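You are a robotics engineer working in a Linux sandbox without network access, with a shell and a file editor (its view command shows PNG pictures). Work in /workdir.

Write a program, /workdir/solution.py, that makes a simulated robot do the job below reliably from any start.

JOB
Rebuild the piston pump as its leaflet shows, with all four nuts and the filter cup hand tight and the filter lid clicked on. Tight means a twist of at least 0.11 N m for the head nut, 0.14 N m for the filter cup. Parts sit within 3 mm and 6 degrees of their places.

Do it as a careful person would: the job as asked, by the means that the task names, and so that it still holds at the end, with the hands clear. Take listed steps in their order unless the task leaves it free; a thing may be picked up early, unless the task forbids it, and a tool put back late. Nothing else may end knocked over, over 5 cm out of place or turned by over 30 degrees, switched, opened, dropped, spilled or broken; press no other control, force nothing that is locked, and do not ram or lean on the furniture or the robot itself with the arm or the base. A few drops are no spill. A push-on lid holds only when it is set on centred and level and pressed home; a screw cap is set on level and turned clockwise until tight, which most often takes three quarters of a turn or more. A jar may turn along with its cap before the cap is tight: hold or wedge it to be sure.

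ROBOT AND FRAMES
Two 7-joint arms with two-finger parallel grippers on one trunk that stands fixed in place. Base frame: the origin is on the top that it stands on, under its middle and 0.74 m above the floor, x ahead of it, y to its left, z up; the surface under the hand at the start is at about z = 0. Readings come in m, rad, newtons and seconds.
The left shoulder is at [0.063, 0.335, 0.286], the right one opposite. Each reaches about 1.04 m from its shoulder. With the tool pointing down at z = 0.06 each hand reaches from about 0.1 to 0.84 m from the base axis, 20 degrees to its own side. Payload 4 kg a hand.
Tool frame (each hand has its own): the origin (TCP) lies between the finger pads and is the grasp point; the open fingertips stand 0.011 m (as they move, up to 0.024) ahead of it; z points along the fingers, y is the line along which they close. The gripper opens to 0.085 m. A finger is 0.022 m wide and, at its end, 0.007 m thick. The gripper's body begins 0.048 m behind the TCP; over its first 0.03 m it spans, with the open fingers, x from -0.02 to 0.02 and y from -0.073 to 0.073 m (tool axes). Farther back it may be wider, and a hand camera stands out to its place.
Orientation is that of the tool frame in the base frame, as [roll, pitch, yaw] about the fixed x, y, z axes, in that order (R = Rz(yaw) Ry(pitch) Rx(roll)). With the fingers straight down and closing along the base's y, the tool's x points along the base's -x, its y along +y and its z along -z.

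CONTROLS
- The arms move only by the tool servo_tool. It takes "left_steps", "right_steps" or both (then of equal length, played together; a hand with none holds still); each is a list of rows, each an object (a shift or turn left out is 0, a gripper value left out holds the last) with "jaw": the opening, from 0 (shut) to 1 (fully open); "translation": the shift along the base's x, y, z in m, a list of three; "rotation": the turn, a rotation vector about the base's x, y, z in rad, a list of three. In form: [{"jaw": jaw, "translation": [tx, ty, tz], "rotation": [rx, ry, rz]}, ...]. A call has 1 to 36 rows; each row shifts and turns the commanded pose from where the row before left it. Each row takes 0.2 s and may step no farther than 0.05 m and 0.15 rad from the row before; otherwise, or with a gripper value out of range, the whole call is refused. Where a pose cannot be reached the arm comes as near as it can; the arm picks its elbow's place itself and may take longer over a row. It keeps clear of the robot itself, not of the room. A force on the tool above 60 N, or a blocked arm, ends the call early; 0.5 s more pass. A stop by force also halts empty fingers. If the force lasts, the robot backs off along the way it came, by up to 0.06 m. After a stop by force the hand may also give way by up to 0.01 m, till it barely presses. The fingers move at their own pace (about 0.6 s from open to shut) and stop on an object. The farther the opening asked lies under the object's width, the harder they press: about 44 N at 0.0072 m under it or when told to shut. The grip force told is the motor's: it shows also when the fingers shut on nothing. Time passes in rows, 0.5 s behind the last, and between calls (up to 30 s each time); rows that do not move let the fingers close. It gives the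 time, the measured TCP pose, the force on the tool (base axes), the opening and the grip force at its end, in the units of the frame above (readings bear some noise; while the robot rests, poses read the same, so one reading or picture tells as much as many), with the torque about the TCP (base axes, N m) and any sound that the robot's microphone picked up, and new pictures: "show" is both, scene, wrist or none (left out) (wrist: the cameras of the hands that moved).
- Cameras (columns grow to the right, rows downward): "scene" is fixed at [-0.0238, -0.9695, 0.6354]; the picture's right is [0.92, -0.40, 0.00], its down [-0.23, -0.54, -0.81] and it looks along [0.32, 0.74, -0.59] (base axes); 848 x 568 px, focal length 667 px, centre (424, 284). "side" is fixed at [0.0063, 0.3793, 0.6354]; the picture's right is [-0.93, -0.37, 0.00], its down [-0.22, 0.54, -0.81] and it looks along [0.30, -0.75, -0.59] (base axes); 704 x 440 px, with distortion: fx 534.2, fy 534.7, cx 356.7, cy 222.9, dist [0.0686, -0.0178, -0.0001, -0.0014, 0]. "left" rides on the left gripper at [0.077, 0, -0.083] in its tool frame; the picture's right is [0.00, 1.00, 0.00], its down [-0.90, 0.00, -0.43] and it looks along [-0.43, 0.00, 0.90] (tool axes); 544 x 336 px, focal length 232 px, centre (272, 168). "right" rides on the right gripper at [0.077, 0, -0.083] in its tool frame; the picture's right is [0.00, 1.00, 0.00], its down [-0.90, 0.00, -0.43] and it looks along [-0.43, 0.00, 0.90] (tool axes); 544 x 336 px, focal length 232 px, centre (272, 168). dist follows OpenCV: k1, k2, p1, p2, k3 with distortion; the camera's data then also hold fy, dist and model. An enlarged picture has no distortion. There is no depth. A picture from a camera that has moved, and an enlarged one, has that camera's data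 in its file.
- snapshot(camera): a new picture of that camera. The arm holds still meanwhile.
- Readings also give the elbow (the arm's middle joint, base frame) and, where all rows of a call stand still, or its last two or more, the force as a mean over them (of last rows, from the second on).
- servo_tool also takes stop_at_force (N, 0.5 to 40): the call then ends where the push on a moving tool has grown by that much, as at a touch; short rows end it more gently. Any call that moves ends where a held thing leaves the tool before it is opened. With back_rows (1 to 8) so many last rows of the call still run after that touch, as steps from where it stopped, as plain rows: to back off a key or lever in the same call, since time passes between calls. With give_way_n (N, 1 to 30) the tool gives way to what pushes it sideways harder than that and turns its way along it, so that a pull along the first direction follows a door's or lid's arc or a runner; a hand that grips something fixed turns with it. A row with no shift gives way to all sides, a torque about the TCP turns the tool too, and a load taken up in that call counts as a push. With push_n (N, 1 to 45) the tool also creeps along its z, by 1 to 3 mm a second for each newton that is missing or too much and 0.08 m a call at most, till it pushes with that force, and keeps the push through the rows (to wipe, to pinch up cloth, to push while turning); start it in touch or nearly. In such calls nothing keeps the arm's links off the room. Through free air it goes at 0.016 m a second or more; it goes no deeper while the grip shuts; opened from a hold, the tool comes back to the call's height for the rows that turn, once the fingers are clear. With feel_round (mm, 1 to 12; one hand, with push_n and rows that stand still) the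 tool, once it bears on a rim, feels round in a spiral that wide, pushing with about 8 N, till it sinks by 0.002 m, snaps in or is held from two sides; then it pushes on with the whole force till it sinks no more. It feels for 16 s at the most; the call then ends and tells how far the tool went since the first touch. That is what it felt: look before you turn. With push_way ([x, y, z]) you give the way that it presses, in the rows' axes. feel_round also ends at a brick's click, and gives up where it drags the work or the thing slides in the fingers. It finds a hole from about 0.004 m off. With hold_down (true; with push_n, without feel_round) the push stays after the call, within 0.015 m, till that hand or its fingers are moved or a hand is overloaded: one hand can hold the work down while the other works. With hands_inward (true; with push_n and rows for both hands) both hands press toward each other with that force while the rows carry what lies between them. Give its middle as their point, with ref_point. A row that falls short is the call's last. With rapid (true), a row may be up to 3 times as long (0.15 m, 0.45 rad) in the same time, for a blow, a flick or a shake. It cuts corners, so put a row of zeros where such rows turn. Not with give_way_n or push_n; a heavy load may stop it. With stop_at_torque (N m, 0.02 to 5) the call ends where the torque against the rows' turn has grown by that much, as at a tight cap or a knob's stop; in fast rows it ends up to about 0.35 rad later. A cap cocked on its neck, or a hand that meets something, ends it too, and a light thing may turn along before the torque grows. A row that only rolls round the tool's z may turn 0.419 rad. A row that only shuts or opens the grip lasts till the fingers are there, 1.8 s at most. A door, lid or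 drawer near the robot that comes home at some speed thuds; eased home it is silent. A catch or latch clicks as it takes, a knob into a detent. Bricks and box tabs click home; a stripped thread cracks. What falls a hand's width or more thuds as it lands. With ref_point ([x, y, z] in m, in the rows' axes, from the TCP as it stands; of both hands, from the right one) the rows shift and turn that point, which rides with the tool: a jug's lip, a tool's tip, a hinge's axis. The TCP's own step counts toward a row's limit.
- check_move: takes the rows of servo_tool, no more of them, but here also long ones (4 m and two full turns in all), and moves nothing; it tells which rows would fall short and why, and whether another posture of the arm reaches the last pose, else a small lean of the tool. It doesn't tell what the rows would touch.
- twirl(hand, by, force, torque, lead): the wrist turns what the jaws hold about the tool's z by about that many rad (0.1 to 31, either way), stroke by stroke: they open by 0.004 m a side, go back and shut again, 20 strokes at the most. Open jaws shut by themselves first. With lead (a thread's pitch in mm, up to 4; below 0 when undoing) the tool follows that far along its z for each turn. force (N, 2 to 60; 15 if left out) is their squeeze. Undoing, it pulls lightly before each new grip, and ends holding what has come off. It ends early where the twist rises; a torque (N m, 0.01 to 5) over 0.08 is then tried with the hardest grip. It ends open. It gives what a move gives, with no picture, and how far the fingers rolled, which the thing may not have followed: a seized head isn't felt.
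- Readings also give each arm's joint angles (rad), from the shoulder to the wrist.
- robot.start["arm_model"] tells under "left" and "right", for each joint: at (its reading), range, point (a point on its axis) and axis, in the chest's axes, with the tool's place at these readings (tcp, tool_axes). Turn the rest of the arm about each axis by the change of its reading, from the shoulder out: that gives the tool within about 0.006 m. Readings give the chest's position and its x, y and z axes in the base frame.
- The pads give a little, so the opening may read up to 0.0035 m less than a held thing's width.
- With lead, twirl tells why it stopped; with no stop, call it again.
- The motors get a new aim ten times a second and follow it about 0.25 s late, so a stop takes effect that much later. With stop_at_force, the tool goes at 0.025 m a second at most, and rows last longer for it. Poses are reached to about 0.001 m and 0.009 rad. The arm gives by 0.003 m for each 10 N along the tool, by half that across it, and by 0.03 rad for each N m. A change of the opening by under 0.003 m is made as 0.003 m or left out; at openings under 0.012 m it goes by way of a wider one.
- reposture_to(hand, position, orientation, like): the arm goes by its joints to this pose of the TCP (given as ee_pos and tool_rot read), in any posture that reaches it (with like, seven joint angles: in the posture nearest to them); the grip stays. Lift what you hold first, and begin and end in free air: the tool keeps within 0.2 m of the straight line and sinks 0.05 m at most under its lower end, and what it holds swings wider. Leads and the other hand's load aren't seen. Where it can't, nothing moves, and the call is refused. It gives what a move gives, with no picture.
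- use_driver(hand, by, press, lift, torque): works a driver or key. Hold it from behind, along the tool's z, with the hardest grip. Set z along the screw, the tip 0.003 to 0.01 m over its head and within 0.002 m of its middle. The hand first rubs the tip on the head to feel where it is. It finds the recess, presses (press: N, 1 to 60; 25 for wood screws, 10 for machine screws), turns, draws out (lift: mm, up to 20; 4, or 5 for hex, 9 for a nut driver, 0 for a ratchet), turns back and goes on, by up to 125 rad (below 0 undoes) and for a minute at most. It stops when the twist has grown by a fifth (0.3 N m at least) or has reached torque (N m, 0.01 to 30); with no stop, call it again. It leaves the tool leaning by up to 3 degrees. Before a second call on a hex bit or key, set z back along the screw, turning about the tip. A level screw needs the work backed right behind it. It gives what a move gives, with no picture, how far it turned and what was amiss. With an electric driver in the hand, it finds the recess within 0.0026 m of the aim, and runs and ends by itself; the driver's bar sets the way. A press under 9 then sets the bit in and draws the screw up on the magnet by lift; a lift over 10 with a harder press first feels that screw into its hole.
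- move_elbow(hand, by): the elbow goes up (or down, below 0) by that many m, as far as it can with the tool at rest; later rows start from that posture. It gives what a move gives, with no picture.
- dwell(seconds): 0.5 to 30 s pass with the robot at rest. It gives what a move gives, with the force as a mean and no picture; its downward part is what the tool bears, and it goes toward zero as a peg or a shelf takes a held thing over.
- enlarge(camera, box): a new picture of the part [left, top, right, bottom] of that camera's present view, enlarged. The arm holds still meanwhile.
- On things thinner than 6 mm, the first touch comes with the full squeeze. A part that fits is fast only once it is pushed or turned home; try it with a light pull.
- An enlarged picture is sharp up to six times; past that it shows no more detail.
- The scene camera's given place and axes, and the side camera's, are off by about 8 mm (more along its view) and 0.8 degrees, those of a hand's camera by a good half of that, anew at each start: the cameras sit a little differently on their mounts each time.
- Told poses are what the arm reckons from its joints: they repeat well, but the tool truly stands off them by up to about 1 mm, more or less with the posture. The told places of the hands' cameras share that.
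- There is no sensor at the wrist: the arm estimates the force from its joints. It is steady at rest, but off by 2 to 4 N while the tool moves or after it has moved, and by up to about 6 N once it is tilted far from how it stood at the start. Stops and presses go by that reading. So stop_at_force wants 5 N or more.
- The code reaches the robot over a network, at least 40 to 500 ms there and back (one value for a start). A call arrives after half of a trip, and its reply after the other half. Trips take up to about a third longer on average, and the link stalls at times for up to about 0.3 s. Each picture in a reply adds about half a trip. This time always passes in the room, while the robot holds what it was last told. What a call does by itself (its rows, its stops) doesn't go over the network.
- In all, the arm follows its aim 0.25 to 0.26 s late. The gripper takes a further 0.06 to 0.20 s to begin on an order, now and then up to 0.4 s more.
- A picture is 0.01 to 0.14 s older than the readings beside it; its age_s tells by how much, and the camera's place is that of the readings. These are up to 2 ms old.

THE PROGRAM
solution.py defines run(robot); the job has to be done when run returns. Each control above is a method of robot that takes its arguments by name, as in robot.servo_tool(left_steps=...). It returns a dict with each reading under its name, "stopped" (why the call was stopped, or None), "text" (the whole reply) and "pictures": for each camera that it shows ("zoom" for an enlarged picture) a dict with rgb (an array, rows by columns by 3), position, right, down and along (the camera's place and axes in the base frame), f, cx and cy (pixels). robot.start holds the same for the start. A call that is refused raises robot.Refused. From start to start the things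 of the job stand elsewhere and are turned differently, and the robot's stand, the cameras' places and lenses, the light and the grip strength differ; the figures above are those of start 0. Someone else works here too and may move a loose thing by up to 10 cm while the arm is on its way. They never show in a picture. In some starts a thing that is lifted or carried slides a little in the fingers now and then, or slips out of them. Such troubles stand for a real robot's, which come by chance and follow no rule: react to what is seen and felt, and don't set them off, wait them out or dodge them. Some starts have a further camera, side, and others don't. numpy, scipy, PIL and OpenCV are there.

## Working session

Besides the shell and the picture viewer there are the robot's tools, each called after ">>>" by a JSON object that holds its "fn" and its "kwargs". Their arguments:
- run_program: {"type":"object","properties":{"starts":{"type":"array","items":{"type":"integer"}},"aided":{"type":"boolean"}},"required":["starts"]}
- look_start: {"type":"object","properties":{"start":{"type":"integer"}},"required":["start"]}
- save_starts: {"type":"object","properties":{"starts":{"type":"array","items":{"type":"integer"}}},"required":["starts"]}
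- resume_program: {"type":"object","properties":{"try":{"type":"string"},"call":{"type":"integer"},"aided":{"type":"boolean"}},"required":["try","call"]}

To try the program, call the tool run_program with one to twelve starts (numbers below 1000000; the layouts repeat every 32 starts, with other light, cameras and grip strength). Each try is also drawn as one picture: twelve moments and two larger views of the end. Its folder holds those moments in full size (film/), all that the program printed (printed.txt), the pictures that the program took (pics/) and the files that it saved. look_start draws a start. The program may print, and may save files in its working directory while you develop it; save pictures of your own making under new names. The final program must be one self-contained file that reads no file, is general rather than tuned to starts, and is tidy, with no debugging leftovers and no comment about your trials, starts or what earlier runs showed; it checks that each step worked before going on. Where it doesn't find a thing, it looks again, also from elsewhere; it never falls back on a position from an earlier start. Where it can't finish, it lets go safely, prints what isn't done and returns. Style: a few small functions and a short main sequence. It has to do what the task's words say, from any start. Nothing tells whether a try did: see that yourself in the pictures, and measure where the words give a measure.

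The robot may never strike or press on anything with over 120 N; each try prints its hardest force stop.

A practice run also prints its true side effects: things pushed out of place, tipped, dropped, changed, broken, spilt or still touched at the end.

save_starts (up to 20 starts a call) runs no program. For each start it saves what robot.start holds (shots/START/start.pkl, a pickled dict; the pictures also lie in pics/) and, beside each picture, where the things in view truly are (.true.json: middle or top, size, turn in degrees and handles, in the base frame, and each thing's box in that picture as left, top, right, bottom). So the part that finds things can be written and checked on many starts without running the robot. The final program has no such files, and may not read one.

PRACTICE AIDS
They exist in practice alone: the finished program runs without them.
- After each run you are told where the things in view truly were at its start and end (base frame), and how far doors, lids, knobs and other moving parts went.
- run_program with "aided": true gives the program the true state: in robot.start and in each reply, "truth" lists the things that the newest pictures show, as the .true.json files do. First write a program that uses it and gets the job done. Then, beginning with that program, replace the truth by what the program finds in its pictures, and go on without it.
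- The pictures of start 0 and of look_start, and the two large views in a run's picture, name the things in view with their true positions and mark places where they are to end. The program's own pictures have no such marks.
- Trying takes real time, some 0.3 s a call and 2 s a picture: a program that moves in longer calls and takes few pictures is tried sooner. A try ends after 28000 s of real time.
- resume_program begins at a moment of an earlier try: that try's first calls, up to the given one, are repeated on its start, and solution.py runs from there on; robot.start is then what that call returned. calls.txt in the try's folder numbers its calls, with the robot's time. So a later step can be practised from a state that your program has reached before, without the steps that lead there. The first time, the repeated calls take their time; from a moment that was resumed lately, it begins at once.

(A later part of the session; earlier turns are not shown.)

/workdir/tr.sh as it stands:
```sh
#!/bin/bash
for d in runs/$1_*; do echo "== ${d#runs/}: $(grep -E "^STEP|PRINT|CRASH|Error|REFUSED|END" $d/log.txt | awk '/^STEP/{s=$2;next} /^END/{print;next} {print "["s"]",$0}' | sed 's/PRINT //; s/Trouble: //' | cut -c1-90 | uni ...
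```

>>> {"fn": "run_program", "kwargs": {"starts": [1013,1014,5050,5052,1024,1025,1026,1027,1028,1029,1030,1031]}}

```text
start 1013: the program ran to its end; ended at 1032 s after 562 calls; force stops 0; side effects: none; picture: runs/059_start1013/film.png
truly, at the start (base frame, m): finned cylinder middle [0.191, 0.008, 0.022], turned -86.0 degrees; piston middle [0.49, 0.181, 0.033], turned -1.0 degrees; valve plate middle [0.431, 0.041, 0.016], turned -119.0 degrees; disc valve middle [0.404, -0.434, 0.008], turned 158.0 degrees; disc valve middle [0.46, -0.212, 0.008], turned 49.0 degrees; cylinder head middle [0.27, 0.096, 0.018], turned 96.0 degrees; pleated filter middle [0.216, -0.109, 0.013], turned 79.0 degrees; head nut middle [0.453, -0.426, 0.008], turned 60.0 degrees; head nut middle [0.326, -0.24, 0.008], turned -90.0 degrees; head nut middle [0.486, -0.437, 0.008], turned -91.0 degrees; head nut middle [0.486, -0.145, 0.008], turned -64.0 degrees; filter cup middle [0.386, -0.261, 0.015], turned -97.0 degrees; filter lid middle [0.015, -0.222, 0.009], turned -18.0 degrees; pump leaflet middle [0.614, -0.105, 0.133], turned -90.0 degrees; short plate rest middle [0.431, 0.041, 0.006], turned -119.0 degrees; pump crankcase middle [0.338, -0.105, 0.067], turned -90.0 degrees
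truly, at the end (base frame, m): finned cylinder middle [0.33, -0.104, 0.072], turned -90.0 degrees; piston middle [0.33, -0.104, 0.057], turned -15.0 degrees; valve plate middle [0.33, -0.104, 0.098], turned -90.0 degrees; disc valve middle [0.331, -0.093, 0.106], turned -138.0 degrees; disc valve middle [0.331, -0.116, 0.106], turned 81.0 degrees; cylinder head middle [0.331, -0.104, 0.119], turned 90.0 degrees; pleated filter middle [0.33, -0.105, 0.152], turned 108.0 degrees; head nut middle [0.311, -0.135, 0.13], turned 140.0 degrees; head nut middle [0.311, -0.075, 0.13], turned -32.0 degrees; head nut middle [0.349, -0.075, 0.13], turned -37.0 degrees; head nut middle [0.349, -0.135, 0.13], turned -151.0 degrees; filter cup middle [0.331, -0.104, 0.143], turned -15.0 degrees; filter lid middle [0.331, -0.104, 0.162], turned -169.0 degrees; pump crankcase middle [0.338, -0.105, 0.067], turned -90.0 degrees; short plate rest middle [0.431, 0.041, 0.006], turned -119.0 degrees; pump leaflet middle [0.614, -0.105, 0.133], turned -90.0 degrees

start 1014: the program ran to its end; ended at 1045 s after 585 calls; force stops 0; side effects: none; picture: runs/059_start1014/film.png
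truly, at the start (base frame, m): finned cylinder middle [0.276, 0.076, 0.022], turned 70.0 degrees; piston middle [0.463, -0.04, 0.033], turned -4.0 degrees; valve plate middle [0.388, 0.026, 0.016], turned -91.0 degrees; disc valve middle [0.485, -0.389, 0.008], turned -23.0 degrees; disc valve middle [0.197, -0.065, 0.008], turned 141.0 degrees; cylinder head middle [0.129, 0.015, 0.018], turned 53.0 degrees; pleated filter middle [0.45, -0.292, 0.013], turned 5.0 degrees; head nut middle [0.158, -0.192, 0.008], turned -73.0 degrees; head nut middle [0.448, -0.1, 0.008], turned 59.0 degrees; head nut middle [0.2, -0.193, 0.008], turned 17.0 degrees; head nut middle [0.236, -0.188, 0.008], turned -116.0 degrees; filter cup middle [0.441, -0.221, 0.015], turned 62.0 degrees; filter lid middle [0.344, -0.406, 0.009], turned -177.0 degrees; pump leaflet middle [0.604, -0.092, 0.133], turned -88.0 degrees; short plate rest middle [0.388, 0.026, 0.006], turned -91.0 degrees; pump crankcase middle [0.338, -0.105, 0.067], turned -90.0 degrees
truly, at the end (base frame, m): finned cylinder middle [0.33, -0.105, 0.072], turned 90.0 degrees; piston middle [0.33, -0.104, 0.057], turned -6.0 degrees; valve plate middle [0.33, -0.104, 0.098], turned -90.0 degrees; disc valve middle [0.331, -0.116, 0.106], turned 22.0 degrees; disc valve middle [0.331, -0.093, 0.106], turned 117.0 degrees; cylinder head middle [0.331, -0.105, 0.119], turned 90.0 degrees; pleated filter middle [0.33, -0.105, 0.152], turned -42.0 degrees; head nut middle [0.311, -0.075, 0.13], turned -27.0 degrees; head nut middle [0.349, -0.135, 0.13], turned -30.0 degrees; head nut middle [0.349, -0.075, 0.13], turned -94.0 degrees; head nut middle [0.311, -0.135, 0.13], turned -156.0 degrees; filter cup middle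 [0.331, -0.105, 0.143], turned 104.0 degrees; filter lid middle [0.331, -0.105, 0.162], turned -120.0 degrees; pump crankcase middle [0.338, -0.105, 0.067], turned -90.0 degrees; short plate rest middle [0.387, 0.026, 0.006], turned -91.0 degrees; pump leaflet middle [0.604, -0.092, 0.133], turned -88.0 degrees

start 5050: the program ran to its end; ended at 1248 s after 640 calls; force stops 0; side effects: none; picture: runs/059_start5050/film.png
truly, at the start (base frame, m): finned cylinder middle [0.15, -0.207, 0.022], turned 43.0 degrees; piston middle [0.411, -0.286, 0.033], turned 119.0 degrees; valve plate middle [0.29, -0.231, 0.016], turned -54.0 degrees; disc valve middle [0.343, -0.526, 0.008], turned -66.0 degrees; disc valve middle [0.409, -0.633, 0.008], turned -159.0 degrees; cylinder head middle [0.112, -0.425, 0.018], turned 178.0 degrees; pleated filter middle [0.107, -0.632, 0.013], turned -127.0 degrees; head nut middle [0.456, -0.385, 0.008], turned 47.0 degrees; head nut middle [0.216, -0.365, 0.008], turned 45.0 degrees; head nut middle [0.365, -0.739, 0.008], turned 0.0 degrees; head nut middle [0.195, -0.439, 0.008], turned -96.0 degrees; filter cup middle [0.428, -0.573, 0.015], turned -176.0 degrees; filter lid middle [0.561, -0.693, 0.009], turned 2.0 degrees; pressure plate middle [0.405, 0.038, 0.024], turned -104.0 degrees; piston block middle [0.395, -0.143, 0.016], turned -90.0 degrees; pump crankcase middle [0.338, -0.405, 0.067], turned -90.0 degrees
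truly, at the end (base frame, m): finned cylinder middle [0.331, -0.406, 0.072], turned -90.0 degrees; piston middle [0.33, -0.406, 0.057], turned 85.0 degrees; valve plate middle [0.331, -0.405, 0.098], turned -90.0 degrees; disc valve middle [0.331, -0.394, 0.106], turned -2.0 degrees; disc valve middle [0.331, -0.417, 0.106], turned -128.0 degrees; cylinder head middle [0.331, -0.405, 0.119], turned -90.0 degrees; pleated filter middle [0.331, -0.405, 0.152], turned -86.0 degrees; head nut middle [0.349, -0.375, 0.13], turned -21.0 degrees; head nut middle [0.311, -0.435, 0.13], turned 94.0 degrees; head nut middle [0.349, -0.435, 0.13], turned 42.0 degrees; head nut middle [0.311, -0.375, 0.13], turned -137.0 degrees; filter cup middle [0.331, -0.405, 0.143], turned -116.0 degrees; filter lid middle [0.331, -0.405, 0.162], turned 16.0 degrees; pump crankcase middle [0.338, -0.405, 0.067], turned -90.0 degrees; pump leaflet middle [0.608, -0.412, 0.133], turned -90.0 degrees; short plate rest middle [0.291, -0.231, 0.006], turned -54.0 degrees

start 5052: the program ran to its end; ended at 1435 s after 687 calls; force stops 0; side effects: none; picture: runs/059_start5052/film.png
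truly, at the start (base frame, m): finned cylinder middle [0.233, -0.308, 0.022], turned -21.0 degrees; piston middle [0.104, -0.45, 0.033], turned -169.0 degrees; valve plate middle [0.358, -0.31, 0.016], turned -99.0 degrees; disc valve middle [0.412, -0.514, 0.008], turned 44.0 degrees; disc valve middle [0.441, -0.44, 0.008], turned 148.0 degrees; cylinder head middle [0.214, -0.185, 0.018], turned 31.0 degrees; pleated filter middle [0.098, -0.723, 0.013], turned -71.0 degrees; head nut middle [0.112, -0.638, 0.008], turned 26.0 degrees; head nut middle [0.379, -0.587, 0.008], turned -39.0 degrees; head nut middle [0.348, -0.71, 0.008], turned -73.0 degrees; head nut middle [0.347, -0.563, 0.008], turned 9.0 degrees; filter cup middle [0.08, -0.558, 0.015], turned -174.0 degrees; filter lid middle [0.458, -0.733, 0.009], turned 88.0 degrees; pegged nut block middle [0.205, -0.645, 0.009], turned -90.0 degrees; pressure plate middle [0.355, -0.012, 0.024], turned -104.0 degrees; long plate rest middle [0.355, 0.06, 0.006], turned -90.0 degrees
truly, at the end (base frame, m): finned cylinder middle [0.281, -0.456, 0.072], turned -90.0 degrees; piston middle [0.281, -0.455, 0.057], turned 175.0 degrees; valve plate middle [0.281, -0.455, 0.098], turned -90.0 degrees; disc valve middle [0.281, -0.444, 0.106], turned 48.0 degrees; disc valve middle [0.281, -0.467, 0.106], turned 43.0 degrees; cylinder head middle [0.281, -0.455, 0.119], turned -90.0 degrees; pleated filter middle [0.28, -0.455, 0.152], turned -23.0 degrees; head nut middle [0.299, -0.425, 0.13], turned -45.0 degrees; head nut middle [0.261, -0.485, 0.13], turned -107.0 degrees; head nut middle [0.299, -0.485, 0.13], turned -100.0 degrees; head nut middle [0.261, -0.425, 0.13], turned -99.0 degrees;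 filter cup middle [0.281, -0.455, 0.143], turned -168.0 degrees; filter lid middle [0.281, -0.455, 0.162], turned 101.0 degrees; pump crankcase middle [0.288, -0.455, 0.067], turned -90.0 degrees; short plate rest middle [0.358, -0.31, 0.006], turned -99.0 degrees; pump leaflet middle [0.564, -0.455, 0.133], turned -90.0 degrees
truly, parts that move: light switch rocker turns from -7 (shut) to 7 (open) degrees: 7 at the start, 7 to 7 on the way, 7 at the end

start 1024: the program ran to its end; ended at 1206 s after 574 calls; force stops 0; side effects: none; picture: runs/059_start1024/film.png
truly, at the start (base frame, m): finned cylinder middle [0.248, -0.178, 0.022], turned 32.0 degrees; piston middle [0.143, -0.059, 0.033], turned -31.0 degrees; valve plate middle [0.384, -0.165, 0.016], turned -79.0 degrees; disc valve middle [0.443, -0.265, 0.008], turned 175.0 degrees; disc valve middle [0.487, -0.322, 0.008], turned 81.0 degrees; cylinder head middle [0.284, -0.035, 0.018], turned -168.0 degrees; pleated filter middle [0.439, -0.505, 0.013], turned 38.0 degrees; head nut middle [0.178, -0.248, 0.008], turned -178.0 degrees; head nut middle [0.493, -0.364, 0.008], turned 130.0 degrees; head nut middle [0.337, -0.593, 0.019], turned 52.0 degrees; head nut middle [0.335, -0.403, 0.008], turned -46.0 degrees; filter cup middle [0.193, -0.359, 0.015], turned -153.0 degrees; filter lid middle [0.142, -0.544, 0.009], turned 13.0 degrees; pegged nut block middle [0.325, -0.523, 0.009], turned -92.0 degrees; light switch rocker middle [0.736, -0.5, 0.453], turned to 7.0 degrees (shut -7.0, open 7.0); piston block middle [0.395, -0.043, 0.016], turned -90.0 degrees
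truly, at the end (base frame, m): finned cylinder middle [0.33, -0.304, 0.072], turned -90.0 degrees; valve plate middle [0.33, -0.304, 0.098], turned -90.0 degrees; disc valve middle [0.33, -0.316, 0.106], turned 88.0 degrees; disc valve middle [0.331, -0.293, 0.106], turned -160.0 degrees; cylinder head middle [0.331, -0.304, 0.119], turned 90.0 degrees; pleated filter middle [0.331, -0.305, 0.152], turned 21.0 degrees; head nut middle [0.311, -0.275, 0.13], turned -160.0 degrees; head nut middle [0.349, -0.275, 0.13], turned 12.0 degrees; head nut middle [0.349, -0.335, 0.13], turned 20.0 degrees; head nut middle [0.311, -0.335, 0.13], turned -107.0 degrees; filter cup middle [0.331, -0.304, 0.143], turned -36.0 degrees; filter lid middle [0.331, -0.304, 0.162], turned 177.0 degrees; pump crankcase middle [0.338, -0.305, 0.067], turned -90.0 degrees; short plate rest middle [0.384, -0.165, 0.006], turned -79.0 degrees; pump leaflet middle [0.614, -0.305, 0.133], turned -90.0 degrees; pegged nut block middle [0.325, -0.523, 0.009], turned -92.0 degrees
truly, parts that move: light switch rocker turns from -7 (shut) to 7 (open) degrees: 7 at the start, 7 to 7 on the way, 7 at the end

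start 1025: the program ran to its end; ended at 1122 s after 596 calls; force stops 0; side effects: none; picture: runs/059_start1025/film.png
truly, at the start (base frame, m): finned cylinder middle [0.19, -0.115, 0.022], turned 114.0 degrees; piston middle [0.445, 0.123, 0.033], turned 93.0 degrees; valve plate middle [0.383, -0.072, 0.016], turned -107.0 degrees; disc valve middle [0.451, -0.16, 0.008], turned -179.0 degrees; disc valve middle [0.312, -0.027, 0.008], turned 80.0 degrees; cylinder head middle [0.191, 0.012, 0.018], turned 46.0 degrees; pleated filter middle [0.374, -0.325, 0.013], turned -94.0 degrees; head nut middle [0.151, -0.412, 0.008], turned 87.0 degrees; head nut middle [0.254, -0.425, 0.019], turned -19.0 degrees; head nut middle [0.212, -0.352, 0.008], turned -151.0 degrees; head nut middle [0.183, -0.222, 0.008], turned -26.0 degrees; filter cup middle [0.457, -0.22, 0.015], turned 67.0 degrees; filter lid middle [0.449, -0.333, 0.009], turned -164.0 degrees; piston block middle [0.395, 0.057, 0.016], turned -90.0 degrees; pegged nut block middle [0.264, -0.428, 0.009], turned -80.0 degrees; short plate rest middle [0.383, -0.072, 0.006], turned -107.0 degrees
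truly, at the end (base frame, m): finned cylinder middle [0.331, -0.206, 0.072], turned 89.0 degrees; piston middle [0.332, -0.205, 0.057], turned 54.0 degrees; valve plate middle [0.331, -0.205, 0.098], turned -91.0 degrees; disc valve middle [0.331, -0.194, 0.106], turned -153.0 degrees; disc valve middle [0.332, -0.217, 0.106], turned 56.0 degrees; cylinder head middle [0.331, -0.206, 0.119], turned 89.0 degrees; pleated filter middle [0.331, -0.206, 0.152], turned -137.0 degrees; head nut middle [0.349, -0.236, 0.13], turned 80.0 degrees; head nut middle [0.311, -0.235, 0.13], turned -108.0 degrees; head nut middle [0.35, -0.176, 0.13], turned 134.0 degrees; head nut middle [0.312, -0.175, 0.13], turned -41.0 degrees; filter cup middle [0.331, -0.206, 0.143], turned 163.0 degrees; filter lid middle [0.331, -0.206, 0.162], turned -119.0 degrees; pump crankcase middle [0.338, -0.205, 0.067], turned -91.0 degrees; short plate rest middle [0.383, -0.072, 0.006], turned -107.0 degrees; pump leaflet middle [0.614, -0.205, 0.133], turned -90.0 degrees

start 1026: the program ran to its end; ended at 687 s after 277 calls; force stops 0; side effects: none; picture: runs/059_start1026/film.png
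truly, at the start (base frame, m): finned cylinder middle [0.27, 0.055, 0.022], turned 100.0 degrees; piston middle [0.539, 0.168, 0.033], turned 155.0 degrees; valve plate middle [0.371, 0.036, 0.016], turned -99.0 degrees; disc valve middle [0.297, -0.433, 0.008], turned 161.0 degrees; disc valve middle [0.142, 0.034, 0.008], turned 153.0 degrees; cylinder head middle [0.458, -0.004, 0.018], turned 101.0 degrees; pleated filter middle [0.378, -0.28, 0.013], turned 164.0 degrees; head nut middle [0.253, -0.089, 0.008], turned 118.0 degrees; head nut middle [0.151, -0.409, 0.008], turned -177.0 degrees; head nut middle [0.195, -0.142, 0.008], turned -84.0 degrees; head nut middle [0.49, -0.173, 0.008], turned 118.0 degrees; filter cup middle [0.459, -0.251, 0.015], turned -117.0 degrees; filter lid middle [0.374, -0.41, 0.009], turned 5.0 degrees; pump leaflet middle [0.617, -0.088, 0.133], turned -90.0 degrees; pump crankcase middle [0.338, -0.105, 0.067], turned -90.0 degrees; short plate rest middle [0.371, 0.036, 0.006], turned -99.0 degrees
truly, at the end (base frame, m): finned cylinder middle [0.331, -0.105, 0.072], turned 90.0 degrees; piston middle [0.599, 0.204, 0.019], turned 119.0 degrees; valve plate middle [0.371, 0.036, 0.016], turned -99.0 degrees; disc valve middle [0.297, -0.433, 0.008], turned 161.0 degrees; disc valve middle [0.142, 0.034, 0.008], turned 153.0 degrees; cylinder head middle [0.458, -0.004, 0.018], turned 101.0 degrees; pleated filter middle [0.378, -0.28, 0.013], turned 164.0 degrees; head nut middle [0.253, -0.089, 0.008], turned 118.0 degrees; head nut middle [0.151, -0.409, 0.008], turned -177.0 degrees; head nut middle [0.195, -0.142, 0.008], turned -84.0 degrees; head nut middle [0.49, -0.173, 0.008], turned 118.0 degrees; filter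 cup middle [0.459, -0.251, 0.015], turned -117.0 degrees; filter lid middle [0.374, -0.41, 0.009], turned 5.0 degrees; pump crankcase middle [0.338, -0.105, 0.067], turned -90.0 degrees; short plate rest middle [0.371, 0.036, 0.006], turned -99.0 degrees; pump leaflet middle [0.617, -0.088, 0.133], turned -90.0 degrees

start 1027: the program ran to its end; ended at 1359 s after 619 calls; force stops 0; side effects: none; picture: runs/059_start1027/film.png
truly, at the start (base frame, m): finned cylinder middle [0.407, -0.084, 0.022], turned -95.0 degrees; piston middle [0.42, 0.081, 0.033], turned 78.0 degrees; valve plate middle [0.259, 0.085, 0.016], turned -119.0 degrees; disc valve middle [0.144, 0.015, 0.008], turned -29.0 degrees; disc valve middle [0.145, -0.383, 0.008], turned 124.0 degrees; cylinder head middle [0.072, 0.134, 0.018], turned 162.0 degrees; pleated filter middle [0.363, -0.199, 0.013], turned -179.0 degrees; head nut middle [0.429, -0.153, 0.008], turned 166.0 degrees; head nut middle [0.373, -0.383, 0.008], turned -25.0 degrees; head nut middle [0.406, -0.278, 0.008], turned -166.0 degrees; head nut middle [0.424, -0.351, 0.008], turned 28.0 degrees; filter cup middle [0.416, 0.008, 0.015], turned -169.0 degrees; filter lid middle [0.289, -0.371, 0.009], turned 179.0 degrees; pump leaflet middle [0.564, -0.055, 0.133], turned -90.0 degrees; light switch rocker middle [0.686, -0.25, 0.453], turned to 7.0 degrees (shut -7.0, open 7.0); pump crankcase middle [0.288, -0.055, 0.067], turned -90.0 degrees
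truly, at the end (base frame, m): finned cylinder middle [0.28, -0.055, 0.072], turned -90.0 degrees; piston middle [0.28, -0.055, 0.057], turned 79.0 degrees; valve plate middle [0.28, -0.055, 0.098], turned -90.0 degrees; disc valve middle [0.28, -0.043, 0.106], turned 122.0 degrees; cylinder head middle [0.28, -0.054, 0.119], turned 90.0 degrees; pleated filter middle [0.28, -0.055, 0.152], turned -56.0 degrees; head nut middle [0.261, -0.025, 0.13], turned 147.0 degrees; head nut middle [0.299, -0.025, 0.13], turned 82.0 degrees; head nut middle [0.261, -0.085, 0.13], turned 140.0 degrees; head nut middle [0.299, -0.085, 0.13], turned 28.0 degrees; filter cup middle [0.28, -0.054, 0.143], turned -114.0 degrees; filter lid middle [0.28, -0.054, 0.162], turned -92.0 degrees; pump crankcase middle [0.288, -0.055, 0.067], turned -90.0 degrees; short plate rest middle [0.259, 0.085, 0.006], turned -119.0 degrees; pump leaflet middle [0.564, -0.055, 0.133], turned -90.0 degrees; pegged nut block middle [0.205, -0.245, 0.009], turned -90.0 degrees
truly, parts that move: light switch rocker turns from -7 (shut) to 7 (open) degrees: 7 at the start, 7 to 7 on the way, 7 at the end

start 1028: the program ran to its end; ended at 1145 s after 591 calls; force stops 0; side effects: none; picture: runs/059_start1028/film.png
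truly, at the start (base frame, m): finned cylinder middle [0.192, -0.064, 0.022], turned -126.0 degrees; piston middle [0.377, 0.229, 0.033], turned -178.0 degrees; valve plate middle [0.351, 0.052, 0.016], turned -86.0 degrees; disc valve middle [0.435, -0.009, 0.008], turned 79.0 degrees; disc valve middle [0.393, -0.348, 0.008], turned -52.0 degrees; cylinder head middle [0.199, 0.092, 0.018], turned -12.0 degrees; pleated filter middle [0.554, -0.338, 0.013], turned -21.0 degrees; head nut middle [0.266, -0.196, 0.008], turned 151.0 degrees; head nut middle [0.221, -0.173, 0.008], turned -69.0 degrees; head nut middle [0.186, -0.157, 0.008], turned 66.0 degrees; head nut middle [0.446, -0.144, 0.008], turned -127.0 degrees; filter cup middle [0.401, -0.213, 0.015], turned -178.0 degrees; filter lid middle [0.388, -0.403, 0.009], turned -92.0 degrees; pump leaflet middle [0.596, -0.06, 0.133], turned -94.0 degrees; pump crankcase middle [0.338, -0.105, 0.067], turned -90.0 degrees; short plate rest middle [0.351, 0.052, 0.006], turned -86.0 degrees
truly, at the end (base frame, m): finned cylinder middle [0.33, -0.105, 0.072], turned -90.0 degrees; piston middle [0.33, -0.105, 0.057], turned 169.0 degrees; valve plate middle [0.33, -0.105, 0.098], turned -90.0 degrees; disc valve middle [0.331, -0.093, 0.106], turned 71.0 degrees; disc valve middle [0.331, -0.116, 0.106], turned -34.0 degrees; cylinder head middle [0.33, -0.105, 0.119], turned -90.0 degrees; pleated filter middle [0.331, -0.105, 0.152], turned -51.0 degrees; head nut middle [0.311, -0.075, 0.13], turned 139.0 degrees; head nut middle [0.349, -0.135, 0.13], turned -161.0 degrees; head nut middle [0.349, -0.075, 0.13], turned 12.0 degrees; head nut middle [0.311, -0.135, 0.13], turned -49.0 degrees;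 filter cup middle [0.33, -0.105, 0.143], turned -70.0 degrees; filter lid middle [0.33, -0.105, 0.162], turned -43.0 degrees; pump crankcase middle [0.338, -0.105, 0.067], turned -90.0 degrees; short plate rest middle [0.351, 0.052, 0.006], turned -86.0 degrees; pump leaflet middle [0.596, -0.06, 0.133], turned -94.0 degrees
truly, parts that move: light switch rocker turns from -7 (shut) to 7 (open) degrees: 7 at the start, 7 to 7 on the way, 7 at the end

start 1029: the program ran to its end; ended at 1197 s after 579 calls; force stops 0; side effects: none; picture: runs/059_start1029/film.png
truly, at the start (base frame, m): finned cylinder middle [0.45, -0.346, 0.022], turned 68.0 degrees; piston middle [0.227, -0.152, 0.033], turned -34.0 degrees; valve plate middle [0.372, -0.033, 0.016], turned -90.0 degrees; disc valve middle [0.367, -0.314, 0.008], turned -128.0 degrees; disc valve middle [0.222, -0.087, 0.008], turned -47.0 degrees; cylinder head middle [0.159, 0.0, 0.018], turned -50.0 degrees; pleated filter middle [0.491, -0.487, 0.013], turned 132.0 degrees; head nut middle [0.339, -0.445, 0.008], turned 41.0 degrees; head nut middle [0.314, -0.538, 0.008], turned -159.0 degrees; head nut middle [0.307, -0.076, 0.008], turned 128.0 degrees; head nut middle [0.247, -0.265, 0.008], turned 139.0 degrees; filter cup middle [0.155, -0.148, 0.015], turned -13.0 degrees; filter lid middle [0.395, -0.502, 0.009], turned -90.0 degrees; pump leaflet middle [0.614, -0.205, 0.133], turned -90.0 degrees; short plate rest middle [0.372, -0.033, 0.006], turned -90.0 degrees; piston block middle [0.395, 0.057, 0.016], turned -90.0 degrees
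truly, at the end (base frame, m): finned cylinder middle [0.331, -0.205, 0.072], turned 90.0 degrees; piston middle [0.331, -0.205, 0.057], turned -52.0 degrees; valve plate middle [0.331, -0.205, 0.098], turned -90.0 degrees; disc valve middle [0.331, -0.194, 0.106], turned -103.0 degrees; disc valve middle [0.331, -0.217, 0.106], turned -70.0 degrees; cylinder head middle [0.331, -0.205, 0.119], turned -90.0 degrees; pleated filter middle [0.331, -0.205, 0.152], turned 115.0 degrees; head nut middle [0.349, -0.235, 0.13], turned 94.0 degrees; head nut middle [0.311, -0.175, 0.13], turned -83.0 degrees; head nut middle [0.311, -0.235, 0.13], turned 149.0 degrees; head nut middle [0.349, -0.175, 0.13], turned -150.0 degrees; filter cup middle [0.331, -0.205, 0.143], turned 25.0 degrees; filter lid middle [0.331, -0.205, 0.162], turned -47.0 degrees; pump crankcase middle [0.338, -0.205, 0.067], turned -90.0 degrees; short plate rest middle [0.372, -0.033, 0.006], turned -90.0 degrees; pump leaflet middle [0.614, -0.205, 0.133], turned -90.0 degrees

start 1030: the program ran to its end; ended at 1240 s after 577 calls; force stops 0; side effects: none; picture: runs/059_start1030/film.png
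truly, at the start (base frame, m): finned cylinder middle [0.119, -0.116, 0.022], turned 149.0 degrees; piston middle [0.504, 0.059, 0.033], turned -40.0 degrees; valve plate middle [0.419, -0.07, 0.016], turned -103.0 degrees; disc valve middle [0.25, -0.151, 0.008], turned 65.0 degrees; disc valve middle [0.457, -0.164, 0.008], turned -52.0 degrees; cylinder head middle [0.19, 0.076, 0.018], turned -12.0 degrees; pleated filter middle [0.146, -0.463, 0.013], turned 128.0 degrees; head nut middle [0.182, -0.407, 0.008], turned 29.0 degrees; head nut middle [0.487, -0.357, 0.008], turned 172.0 degrees; head nut middle [0.482, -0.294, 0.008], turned 23.0 degrees; head nut middle [0.421, -0.298, 0.008], turned 116.0 degrees; filter cup middle [0.115, -0.229, 0.015], turned 174.0 degrees; filter lid middle [0.365, -0.489, 0.009], turned -118.0 degrees; pump leaflet middle [0.614, -0.205, 0.133], turned -90.0 degrees; pegged nut block middle [0.255, -0.395, 0.009], turned -90.0 degrees; short plate rest middle [0.419, -0.07, 0.006], turned -103.0 degrees
truly, at the end (base frame, m): finned cylinder middle [0.33, -0.205, 0.072], turned 90.0 degrees; piston middle [0.331, -0.205, 0.057], turned -58.0 degrees; valve plate middle [0.33, -0.205, 0.098], turned -90.0 degrees; disc valve middle [0.331, -0.216, 0.106], turned -14.0 degrees; disc valve middle [0.331, -0.193, 0.106], turned -57.0 degrees; cylinder head middle [0.331, -0.205, 0.119], turned -90.0 degrees; head nut middle [0.349, -0.235, 0.13], turned 106.0 degrees; head nut middle [0.349, -0.175, 0.13], turned -138.0 degrees; head nut middle [0.311, -0.175, 0.13], turned 106.0 degrees; head nut middle [0.311, -0.235, 0.13], turned 158.0 degrees; filter cup middle [0.331, -0.205, 0.143], turned 67.0 degrees; filter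 lid middle [0.331, -0.205, 0.162], turned -58.0 degrees; pump crankcase middle [0.338, -0.205, 0.067], turned -90.0 degrees; short plate rest middle [0.419, -0.07, 0.006], turned -103.0 degrees; pump leaflet middle [0.614, -0.205, 0.133], turned -90.0 degrees; pegged nut block middle [0.255, -0.395, 0.009], turned -90.0 degrees

start 1031: the program ran to its end; ended at 1692 s after 917 calls; force stops 0; side effects: none; picture: runs/059_start1031/film.png
truly, at the start (base frame, m): finned cylinder middle [0.152, -0.125, 0.022], turned 157.0 degrees; piston middle [0.32, 0.144, 0.033], turned -167.0 degrees; valve plate middle [0.417, 0.044, 0.016], turned -106.0 degrees; disc valve middle [0.219, -0.408, 0.008], turned 53.0 degrees; disc valve middle [0.31, 0.024, 0.008], turned -37.0 degrees; cylinder head middle [0.232, 0.116, 0.018], turned 17.0 degrees; pleated filter middle [0.604, -0.399, 0.013], turned 17.0 degrees; head nut middle [0.167, -0.261, 0.008], turned 51.0 degrees; head nut middle [0.352, -0.303, 0.008], turned 162.0 degrees; head nut middle [0.439, -0.044, 0.008], turned -151.0 degrees; head nut middle [0.454, -0.125, 0.008], turned -48.0 degrees; filter cup middle [0.156, 0.004, 0.015], turned -110.0 degrees; filter lid middle [0.423, -0.322, 0.009], turned 128.0 degrees; pump leaflet middle [0.608, -0.105, 0.133], turned -93.0 degrees; pump crankcase middle [0.338, -0.105, 0.067], turned -90.0 degrees; short plate rest middle [0.417, 0.044, 0.006], turned -106.0 degrees
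truly, at the end (base frame, m): finned cylinder middle [0.329, -0.105, 0.072], turned 90.0 degrees; piston middle [0.329, -0.105, 0.057], turned 178.0 degrees; valve plate middle [0.33, -0.104, 0.098], turned -91.0 degrees; disc valve middle [0.329, -0.093, 0.106], turned -178.0 degrees; disc valve middle [0.33, -0.115, 0.106], turned -55.0 degrees; cylinder head middle [0.33, -0.104, 0.119], turned -90.0 degrees; pleated filter middle [0.33, -0.105, 0.152], turned -13.0 degrees; head nut middle [0.349, -0.075, 0.13], turned -40.0 degrees; head nut middle [0.31, -0.135, 0.13], turned -162.0 degrees; head nut middle [0.311, -0.075, 0.13], turned -154.0 degrees; head nut middle [0.348, -0.135, 0.13], turned -155.0 degrees; filter cup middle [0.33, -0.104, 0.143], turned -89.0 degrees; filter lid middle [0.33, -0.104, 0.162], turned 159.0 degrees; pump crankcase middle [0.338, -0.105, 0.067], turned -90.0 degrees; short plate rest middle [0.417, 0.044, 0.006], turned -106.0 degrees; pump leaflet middle [0.608, -0.105, 0.133], turned -93.0 degrees
truly, parts that move: light switch rocker turns from -7 (shut) to 7 (open) degrees: 7 at the start, 7 to 7 on the way, 7 at the end
```

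```bash
cd /workdir; ./tr.sh 059 | cut -c1-330; for d in runs/059_*; do echo $(basename $d) $(grep -m1 " told" $d/log.txt) $(grep -m1 "calib \[" $d/log.txt | cut -c1-40); done; sed -n '/STEP 1 piston/,$p' runs/059_start1026/log.txt | grep -vE "measure_load|check| found (valve|disc|cyl|head|filter|plea|nut)" | sed 's/|q.*el [0-9.]* |//; s/  */ /g; s/{.stop_at_force.: /sf/' | awk '!/ (399|400|369|370|384|385)\.[0-9]? ?\] F/' | cut -c1-170 | head -70
```

```text
== 059_start1013: END real 2357 
== 059_start1014: END real 2445 
== 059_start1024: END real 2716 
== 059_start1025: END real 2604 
== 059_start1026: 2 [1] the piston is not where it was seen. 5 [1] no piston was found. [1] Stopped: the piston could not be fitted. Not done: piston, valve plate, disc valve, di END real 1298 
== 059_start1027: [7] the head nut is not where it was seen. END real 3048 
== 059_start1028: END real 2622 
== 059_start1029: END real 2900 
== 059_start1030: END real 2635 
== 059_start1031: [0] the finned cylinder is not where it was seen. [0] the finned cylinder cannot be held so that it goes in. 2 [0] the finned cylinder left the fingers. END real 3504 
== 059_start5050: [10] the filter cup is not where it was seen. END real 2886 
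== 059_start5052: 2 [0] the finned cylinder is not where it was seen. END real 3287 
059_start1013 told [-0.13 -0.04 7.04] calib [0. 0. 0.] -0.2 ['0.62', '0.61',
059_start1014 told [0.13 0.01 4.19] calib [-0. -0. 0.] -0.3 ['0.65', '0.67
059_start1024 told [ 0.38 0.06 -0.01] calib [0. 0. 0.] -2.0 ['0.65', '0.64',
059_start1025 told [ 0.14 -0.13 0.1 ] calib [ 0. -0. 0.] -0.0 ['0.60', '0.67
059_start1026 told [ 0.07 -0.03 -0.14] calib [0. 0. 0.] 0.3 ['0.65', '0.66', '
059_start1027 told [ 0.08 -0.09 0.18] calib [ 0. -0. 0.] 0.3 ['0.70', '0.70'
059_start1028 told [ 0.05 -0.01 -0. ] calib [0. 0. 0.] -0.1 ['0.66', '0.70',
059_start1029 told [ 0.12 -0.03 0.09] calib [0. 0. 0.] -1.0 ['0.73', '0.76',
059_start1030 told [ 0.14 -0.08 0.14] calib [0. 0. 0.] -1.0 ['0.68', '0.59',
059_start1031 told [ 0.06 -0.01 -0.09] calib [-0. 0. 0.] 0.5 ['0.72', '0.72'
059_start5050 told [-0.06 -0.15 2.82] calib [ 0. -0. 0.] -0.7 ['0.73', '0.74
059_start5052 told [ 0.15 -1.52 0.1 ] calib [ 0. -0. 0.] -0.7 ['0.64', '0.75
STEP 1 piston call 61 real 427
 #63 130.2 servo 8 [535. 164.4 168.2] F [-0.6, -0.5, 0.3] Mz -0.01 w 49.5 0.1 
 #64 132.4 servo 1 sf14} [539.5 168.1 131.9] F [-0.2, 1.3, -0.6] Mz 0.04 w 49.5 0.1 heard: thud
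 fit hover piston [600.05 184.42 30.4 ] yaw -89.7 tilt [-57.29 -0.35] moved [ 9.88 15.43 -20.38] score 0.11 SIDE 1 ['0.08', '0.11', '0.07']
 fit 10 recognise [599.99 183.7 30.83] yaw -90.5 tilt [-57.29 0.54] score 0.12 
PRINT Trouble: the piston is not where it was seen.
SURVEY
 #91 183.0 servo 33 [ 330. -105.8 248.6] F [-1.9, -0.2, 0.8] Mz 0.14 w 85.1 0.0 
 #94 187.7 servo 15 [ 331.5 -106.2 205. ] F [-1.6, 0.9, 1.3] Mz 0.09 w 85.1 0.0 
 #97 192.3 servo 15 [ 330.5 -105.7 250. ] F [-0.5, 1.0, 1.1] Mz -0.12 w 85.1 0.0 
 fit tumbled piston [ 330.59 -105.37 100.13] tilt 3.10 foot 84.2 score 0.23
 told [ 0.07 -0.03 -0.14]
 mount [-1.05 3.53 -0.93] [ 0.44 -2.73 -8.92] pump [ 330.35 -106.02 -0. ] yaw -90.1 tilt [0. 0.]
 found piston 0.42@613,210,19(1.6) 0.40@473,-254,62
 found piston block 0.48@395,156,16
 found leaflet 1.00@660,-90,71
 #100 225.8 servo 6 [ 472.6 -254.6 161.9] F [-0.5, 0.8, -0.1] Mz -0.01 w 49.2 0.0 
 #101 227.4 servo 1 sf14} [ 472.5 -253.6 144.1] F [1.5, 1.4, -0.2] Mz 0.08 w 49.2 0.1 
 fit hover piston [ 460.71 -263.12 0. ] yaw 2.2 tilt [0. 0.] moved [-12.51 -8.83 -11.5 ] score 0.18 SIDE 0 ['0.18', '0.12', '0.11']
 fit 11 recognise [ 460.4 -263.84 -0.15] yaw 4.4 tilt [0. 0.] score 0.21 
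PRINT Trouble: the piston is not where it was seen.
SURVEY
 #130 283.4 servo 30 [ 329.4 -104.9 251.1] F [0.2, -0.3, 1.0] Mz 0.0 w 85.1 0.0 
 #133 288.3 servo 16 [ 330.8 -106.7 204.4] F [-0.4, 0.3, 0.2] Mz 0.0 w 85.1 0.1 
 #136 292.8 servo 15 [ 330.2 -106.1 249.6] F [-1.1, 0.4, -0.2] Mz 0.02 w 85.1 0.1 
 fit tumbled piston [ 330.95 -105.68 100.29] tilt 3.09 foot 84.3 score 0.26
 told [ 0.07 -0.03 -0.14]
 mount [-1.05 3.53 -0.93] [ 0.44 -2.73 -8.92] pump [ 330.2 -105.54 -0. ] yaw -89.8 tilt [0. 0.]
 found piston
 found piston block 0.42@395,156,16
 found leaflet 1.00@660,-90,71
PRINT Trouble: no piston was found.
SURVEY
 #163 370.1 servo 32 [ 330.5 -105.2 248.8] F [-0.3, 0.9, 1.5] Mz 0.02 w 85.1 0.1 
 #166 374.9 servo 16 [ 331.1 -106.2 204.9] F [-1.5, 0.1, 0.7] Mz 0.04 w 85.1 0.1 
 #169 379.5 servo 15 [ 330.7 -104.9 250.1] F [-0.2, -0.1, 1.1] Mz -0.03 w 85.1 0.1 
 fit tumbled piston [ 330.56 -105.43 99.37] tilt 3.11 foot 83.6 score 0.18
 told [ 0.07 -0.03 -0.14]
 mount [-1.05 3.53 -0.93] [ 0.44 -2.73 -8.92] pump [ 330.33 -105.77 -0. ] yaw -90.0 tilt [0. 0.]
 found piston
 found piston block 0.56@395,156,16
 found leaflet 1.00@662,-88,71
PRINT Trouble: no piston was found.
SURVEY
 #183 429.9 servo 4 [ 354.6 -275.9 371.2] F [-0.4, 0.5, 0.9] Mz -0.12 w 85.1 0.0 
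 #198 460.4 servo 32 [ 330.7 -106.2 248.9] F [-2.3, -0.1, 1.2] Mz 0.0 w 85.1 0.0 
 #199 461.3 servo 1 [ 330.7 -106.3 248.7] F [-1.6, 0.3, 0.8] Mz 0.02 w 85.1 0.1 
 #200 464.5 repos 0 {'hand': 'right', 'position': [0.3307, -0.1063, 0.2487], 'orientation': [-3.142, 0.003, 2.7], 'like': [np.float64(0.6930519039927904), 0.1, 0, 1.5, 0,
 #201 465.5 servo 1 [ 330.1 -105.8 249.9] F [-1.2, 0.4, 0.0] Mz -0.02 w 85.1 0.1 
 #204 470.1 servo 15 [ 330.8 -105.9 204.6] F [-0.8, 0.1, 0.5] Mz 0.16 w 85.1 0.1 
 #207 474.8 servo 16 [ 329.6 -107.2 250.3] F [0.5, 0.4, 0.6] Mz -0.04 w 85.1 0.1 
 fit tumbled piston [ 330.39 -105.49 99.19] tilt 3.10 foot 83.4 score 0.20
 told [ 0.07 -0.03 -0.14]
 mount [-1.05 3.53 -0.93] [ 0.44 -2.73 -8.92] pump [ 330.14 -106.05 -0. ] yaw -90.1 tilt [0. 0.]
 found piston 0.43@613,211,19(1.6)
 found piston block 0.53@395,156,16
 found leaflet 1.00@660,-90,71
PRINT Trouble: no piston was found.
SURVEY
 #234 552.7 servo 30 [ 329.5 -105.8 248.5] F [1.4, 0.0, 1.2] Mz -0.03 w 85.1 0.0 
 #237 558.2 servo 16 [ 330.7 -105.6 205.4] F [0.3, 1.2, 1.7] Mz 0.07 w 85.1 0.0 
 #240 563.0 servo 16 [ 329.3 -106.8 251.1] F [0.0, 0.3, -0.8] Mz -0.06 w 85.1 0.1 
 fit tumbled piston [ 330.97 -105.91 99.22] tilt 3.12 foot 83.7 score 0.21
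 told [ 0.07 -0.03 -0.14]
 mount [-1.05 3.53 -0.93] [ 0.44 -2.73 -8.92] pump [ 330.13 -105.73 -0. ] yaw -89.8 tilt [0. 0.]
 found piston
 found piston block 0.42@395,156,16
 found leaflet 1.00@660,-90,71
PRINT Trouble: no piston was found.
SURVEY
```

View /workdir/runs/059_start1026/film.png

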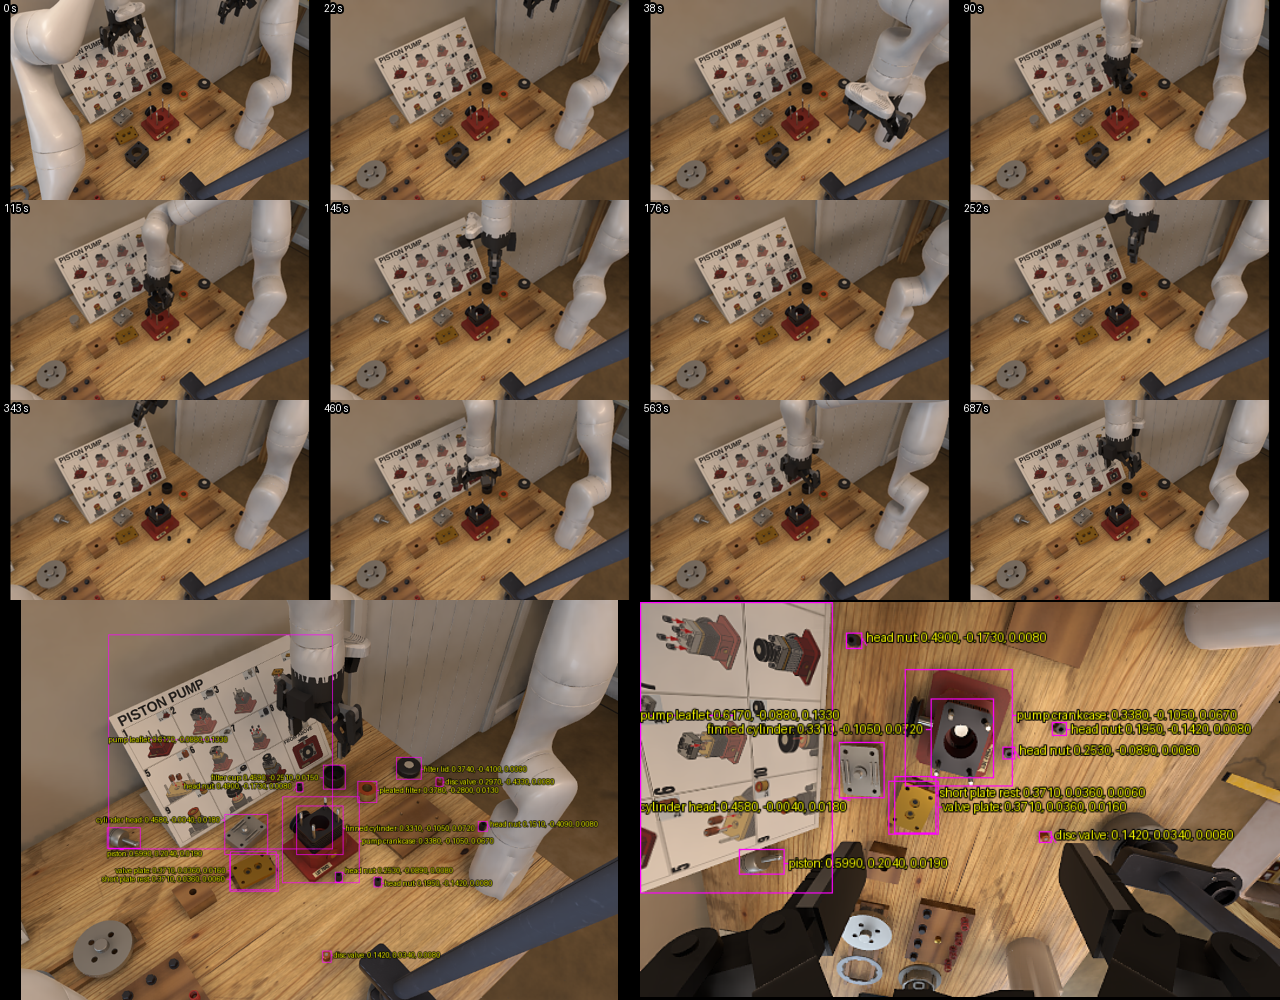

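```bash
cd /workdir && f(){ sed -n "/STEP $2 /,/STEP $3 /p" runs/$1/log.txt | grep -vE "measure_load|check| told| mount| found (valve|disc|cyl|head|filter|plea|nut|piston|leaf)" | sed 's/|q.*el [0-9.]* |//; s/  */ /g; s/{.stop_at_force.: /sf/; s/ Mz [-0-9.]*//; s/servo //' | awk '!/ (399|400|369|370|384|385|249|250|204|205)\.[0-9]? ?\] F/' | cut -c1-${4:-130}; }; f 059_start1031 0 1 | grep -E "fit|PRINT|found|heard|SURVEY" | head -60; echo; f 059_start5052 0 1 | grep -E "fit|PRINT|found|heard|SURVEY" | head -24; echo; f 059_start1030 11 13 | grep -E "STEP|seen_on|heard"
```

```text
 fit hover finned cylinder [ 158.4 -135.23 0. ] yaw 153.0 tilt [0. 0.] moved [ 7.79 -10.79 0. ] score 0.12 SIDE 0 []
 fit 2 recognise [ 157.99 -135.24 -0.94] yaw 153.2 tilt [0. 0.] score 0.12 
 fit 3 tumbled finned cylinder [ 134.38 -131.01 51.18] tilt 1.57 foot 5.7 score 0.32
PRINT Trouble: the finned cylinder is not where it was seen.
SURVEY
 found finned cylinder 0.77@217,-60,22
 fit hover finned cylinder [216.72 -59.83 0. ] yaw 167.2 tilt [0. 0.] moved [-0.04 0.04 0. ] score 0.81 SIDE 0 []
 fit 4 recognise [216.6 -59.81 -0.28] yaw 167.2 tilt [0. 0.] score 0.82 
 fit hover finned cylinder [216.75 -60.45 -0. ] yaw 167.3 tilt [0. 0.] moved [ 0.03 -0.62 -0. ] score 0.80 SIDE 0 []
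 fit 5 recognise [216.74 -60.5 -0.12] yaw 167.3 tilt [0. 0.] score 0.80 
 fit hover finned cylinder [206.66 -83.47 0. ] yaw 179.9 tilt [0. 0.] moved [-0.61 0.95 0.17] score 0.76 SIDE 0 []
 fit 8 recognise [206.66 -83.63 -0.4 ] yaw 179.9 tilt [0. 0.] score 0.81 
 fit hover finned cylinder [206.53 -82.2 0. ] yaw 179.9 tilt [0. 0.] moved [-0.51 1.19 0.14] score 0.78 SIDE 0 []
 fit 11 recognise [206.54 -82.34 -0.35] yaw 179.9 tilt [0. 0.] score 0.82 
 fit hover finned cylinder [206.81 -83.7 0. ] yaw -180.0 tilt [0. 0.] moved [-0.96 0.73 0.04] score 0.81 SIDE 0 []
 fit 14 recognise [206.81 -83.7 -0.01] yaw -180.0 tilt [0. 0.] score 0.81 
 fit hover finned cylinder [207.59 -83.51 0. ] yaw -180.0 tilt [0. 0.] moved [-0.59 0.92 -0.11] score 0.78 SIDE 0 []
 fit 17 recognise [207.59 -83.64 -0.31] yaw -180.0 tilt [0. 0.] score 0.81 
 fit hover finned cylinder [208.17 -84.25 0. ] yaw -179.7 tilt [0. 0.] moved [-0.27 0.84 -0.05] score 0.77 SIDE 0 []
 fit 20 recognise [208.18 -84.38 -0.33] yaw -179.7 tilt [0. 0.] score 0.81 
 fit hover finned cylinder [206.61 -83.57 0. ] yaw -179.9 tilt [0. 0.] moved [-0.71 0.71 0.02] score 0.73 SIDE 0 []
 fit 23 recognise [206.61 -83.8 -0.53] yaw -179.9 tilt [0. 0.] score 0.81 
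PRINT Trouble: the finned cylinder cannot be held so that it goes in.
SURVEY
 found finned cylinder 0.75@207,-84,22
 fit hover finned cylinder [207.75 -83.47 0. ] yaw 0.0 tilt [0. 0.] moved [0.51 0.08 0. ] score 0.71 SIDE 0 []
 fit 26 recognise [207.74 -83.21 -0.63] yaw 0.0 tilt [0. 0.] score 0.83 
 fit hover finned cylinder [207.11 -83.6 0. ] yaw 0.3 tilt [0. 0.] moved [-0.69 0.63 0.17] score 0.80 SIDE 0 []
 fit 29 recognise [207.11 -83.47 -0.3 ] yaw 0.3 tilt [0. 0.] score 0.82 
PRINT Trouble: the finned cylinder left the fingers.
SURVEY
 found finned cylinder 0.75@212,-93,22
 fit hover finned cylinder [211.58 -93.52 0. ] yaw 168.7 tilt [0. 0.] moved [-0.05 -0.43 0. ] score 0.78 SIDE 0 []
 fit 30 recognise [211.55 -93.64 -0.28] yaw 168.7 tilt [0. 0.] score 0.81 
PRINT Trouble: the finned cylinder left the fingers.
SURVEY
 found finned cylinder 0.78@215,-86,22
 fit hover finned cylinder [215.33 -85.57 0. ] yaw 136.3 tilt [0. 0.] moved [ 0.14 -0.03 0. ] score 0.67 SIDE 0 []
 fit 32 recognise [215.58 -85.78 -0.98] yaw 136.4 tilt [0. 0.] score 0.82 
 fit 34 measure_pump [ 329.04 -104.46 0. ] yaw -90.0 tilt [0. 0.] score 0.66 
 fit 38 measure_pump [ 329.2 -104.31 0. ] yaw -90.0 tilt [0. 0.] score 0.61 
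 fit 39 seen_on_pump [ 328.98 -104.8 49.36] yaw -90.1 tilt [0. 0.] score 0.79 

 fit hover finned cylinder [ 247.14 -304.83 11.5 ] yaw 159.6 tilt [0. 0.] moved [13.83 4.68 11.5 ] score 0.10 SIDE 0 []
 fit 2 recognise [ 247. -304.82 11.16] yaw 159.6 tilt [0. 0.] score 0.10 
 fit 3 tumbled finned cylinder [ 248.7 -310.78 44.05] tilt 0.87 foot -1.7 score 0.28
PRINT Trouble: the finned cylinder is not where it was seen.
SURVEY
 fit tumbled finned cylinder [366.14 -22.04 60.36] tilt 1.21 foot 11.1 score 0.37
 fit tumbled finned cylinder [ 683.51 -196.89 49.52] tilt 1.18 foot 1.2 score 0.63
 fit tumbled finned cylinder [ 501.36 -837.92 51.08] tilt 1.29 foot 2.3 score 0.62
 fit tumbled finned cylinder [530.42 264.08 57.58] tilt 1.20 foot 7.7 score 0.44
 fit tumbled finned cylinder [316.68 261.83 48.31] tilt 2.88 foot 15.6 score 0.36
 fit tumbled finned cylinder [620.04 122.62 46.01] tilt 1.21 foot -3.0 score 0.60
 fit tumbled finned cylinder [ 285.46 -453.51 99.12] tilt 1.97 foot 50.5 score 0.17
 fit tumbled finned cylinder [ 303.11 -469.27 172.88] tilt 1.61 foot 134.4 score 0.17
 found finned cylinder 0.54@684,-197,50(1.2) 0.52@501,-838,51(1.3) 0.51@620,123,46(1.2)
 fit hover finned cylinder [ 506.43 -846.86 11.5 ] yaw 112.2 tilt [0. 0.] moved [ 5.07 -8.94 -17.58] score 0.07 SIDE 0 []
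 fit 4 recognise [ 506.09 -847.16 11.4 ] yaw 111.9 tilt [0. 0.] score 0.07 
 fit 5 tumbled finned cylinder [ 490.16 -829.61 40.89] tilt 1.60 foot 3.8 score 0.31
PRINT Trouble: the finned cylinder is not where it was seen.
SURVEY
 found finned cylinder 0.72@173,-346,22
 fit hover finned cylinder [ 173.57 -344.42 0. ] yaw 159.8 tilt [0. 0.] moved [0.09 1.21 0. ] score 0.93 SIDE 0 []
 fit 6 recognise [ 173.57 -344.42 -0.18] yaw 159.8 tilt [0. 0.] score 0.94 
 fit hover finned cylinder [ 319.77 -637.86 0. ] yaw 120.1 tilt [0. 0.] moved [-0.6 -1.52 0. ] score 0.79 SIDE 0 []
 fit 9 recognise [ 319.74 -637.79 -0.23] yaw 120.1 tilt [0. 0.] score 0.80 

STEP 11 pleated filter call 512 real 2361
 fit 132 seen_on_pump [ 331.37 -204.81 138.66] yaw -89.8 tilt [0. 0.] score 0.64 
STEP 12 filter lid call 544 real 2510
 fit 141 seen_on_pump [ 331.02 -204.51 154.62] yaw -90.0 tilt [0. 0.] score 0.81 
 #573 1234.9 19 sf32} [ 331.3 -204.2 194.5] F [1.4, -0.2, 2.6] w 0.0 10.3 heard: snap stopped in row 18 (right hand): the force on
 fit 143 seen_on_pump [ 331.37 -204.98 153.28] yaw -89.1 tilt [0. 0.] score 0.79 
```

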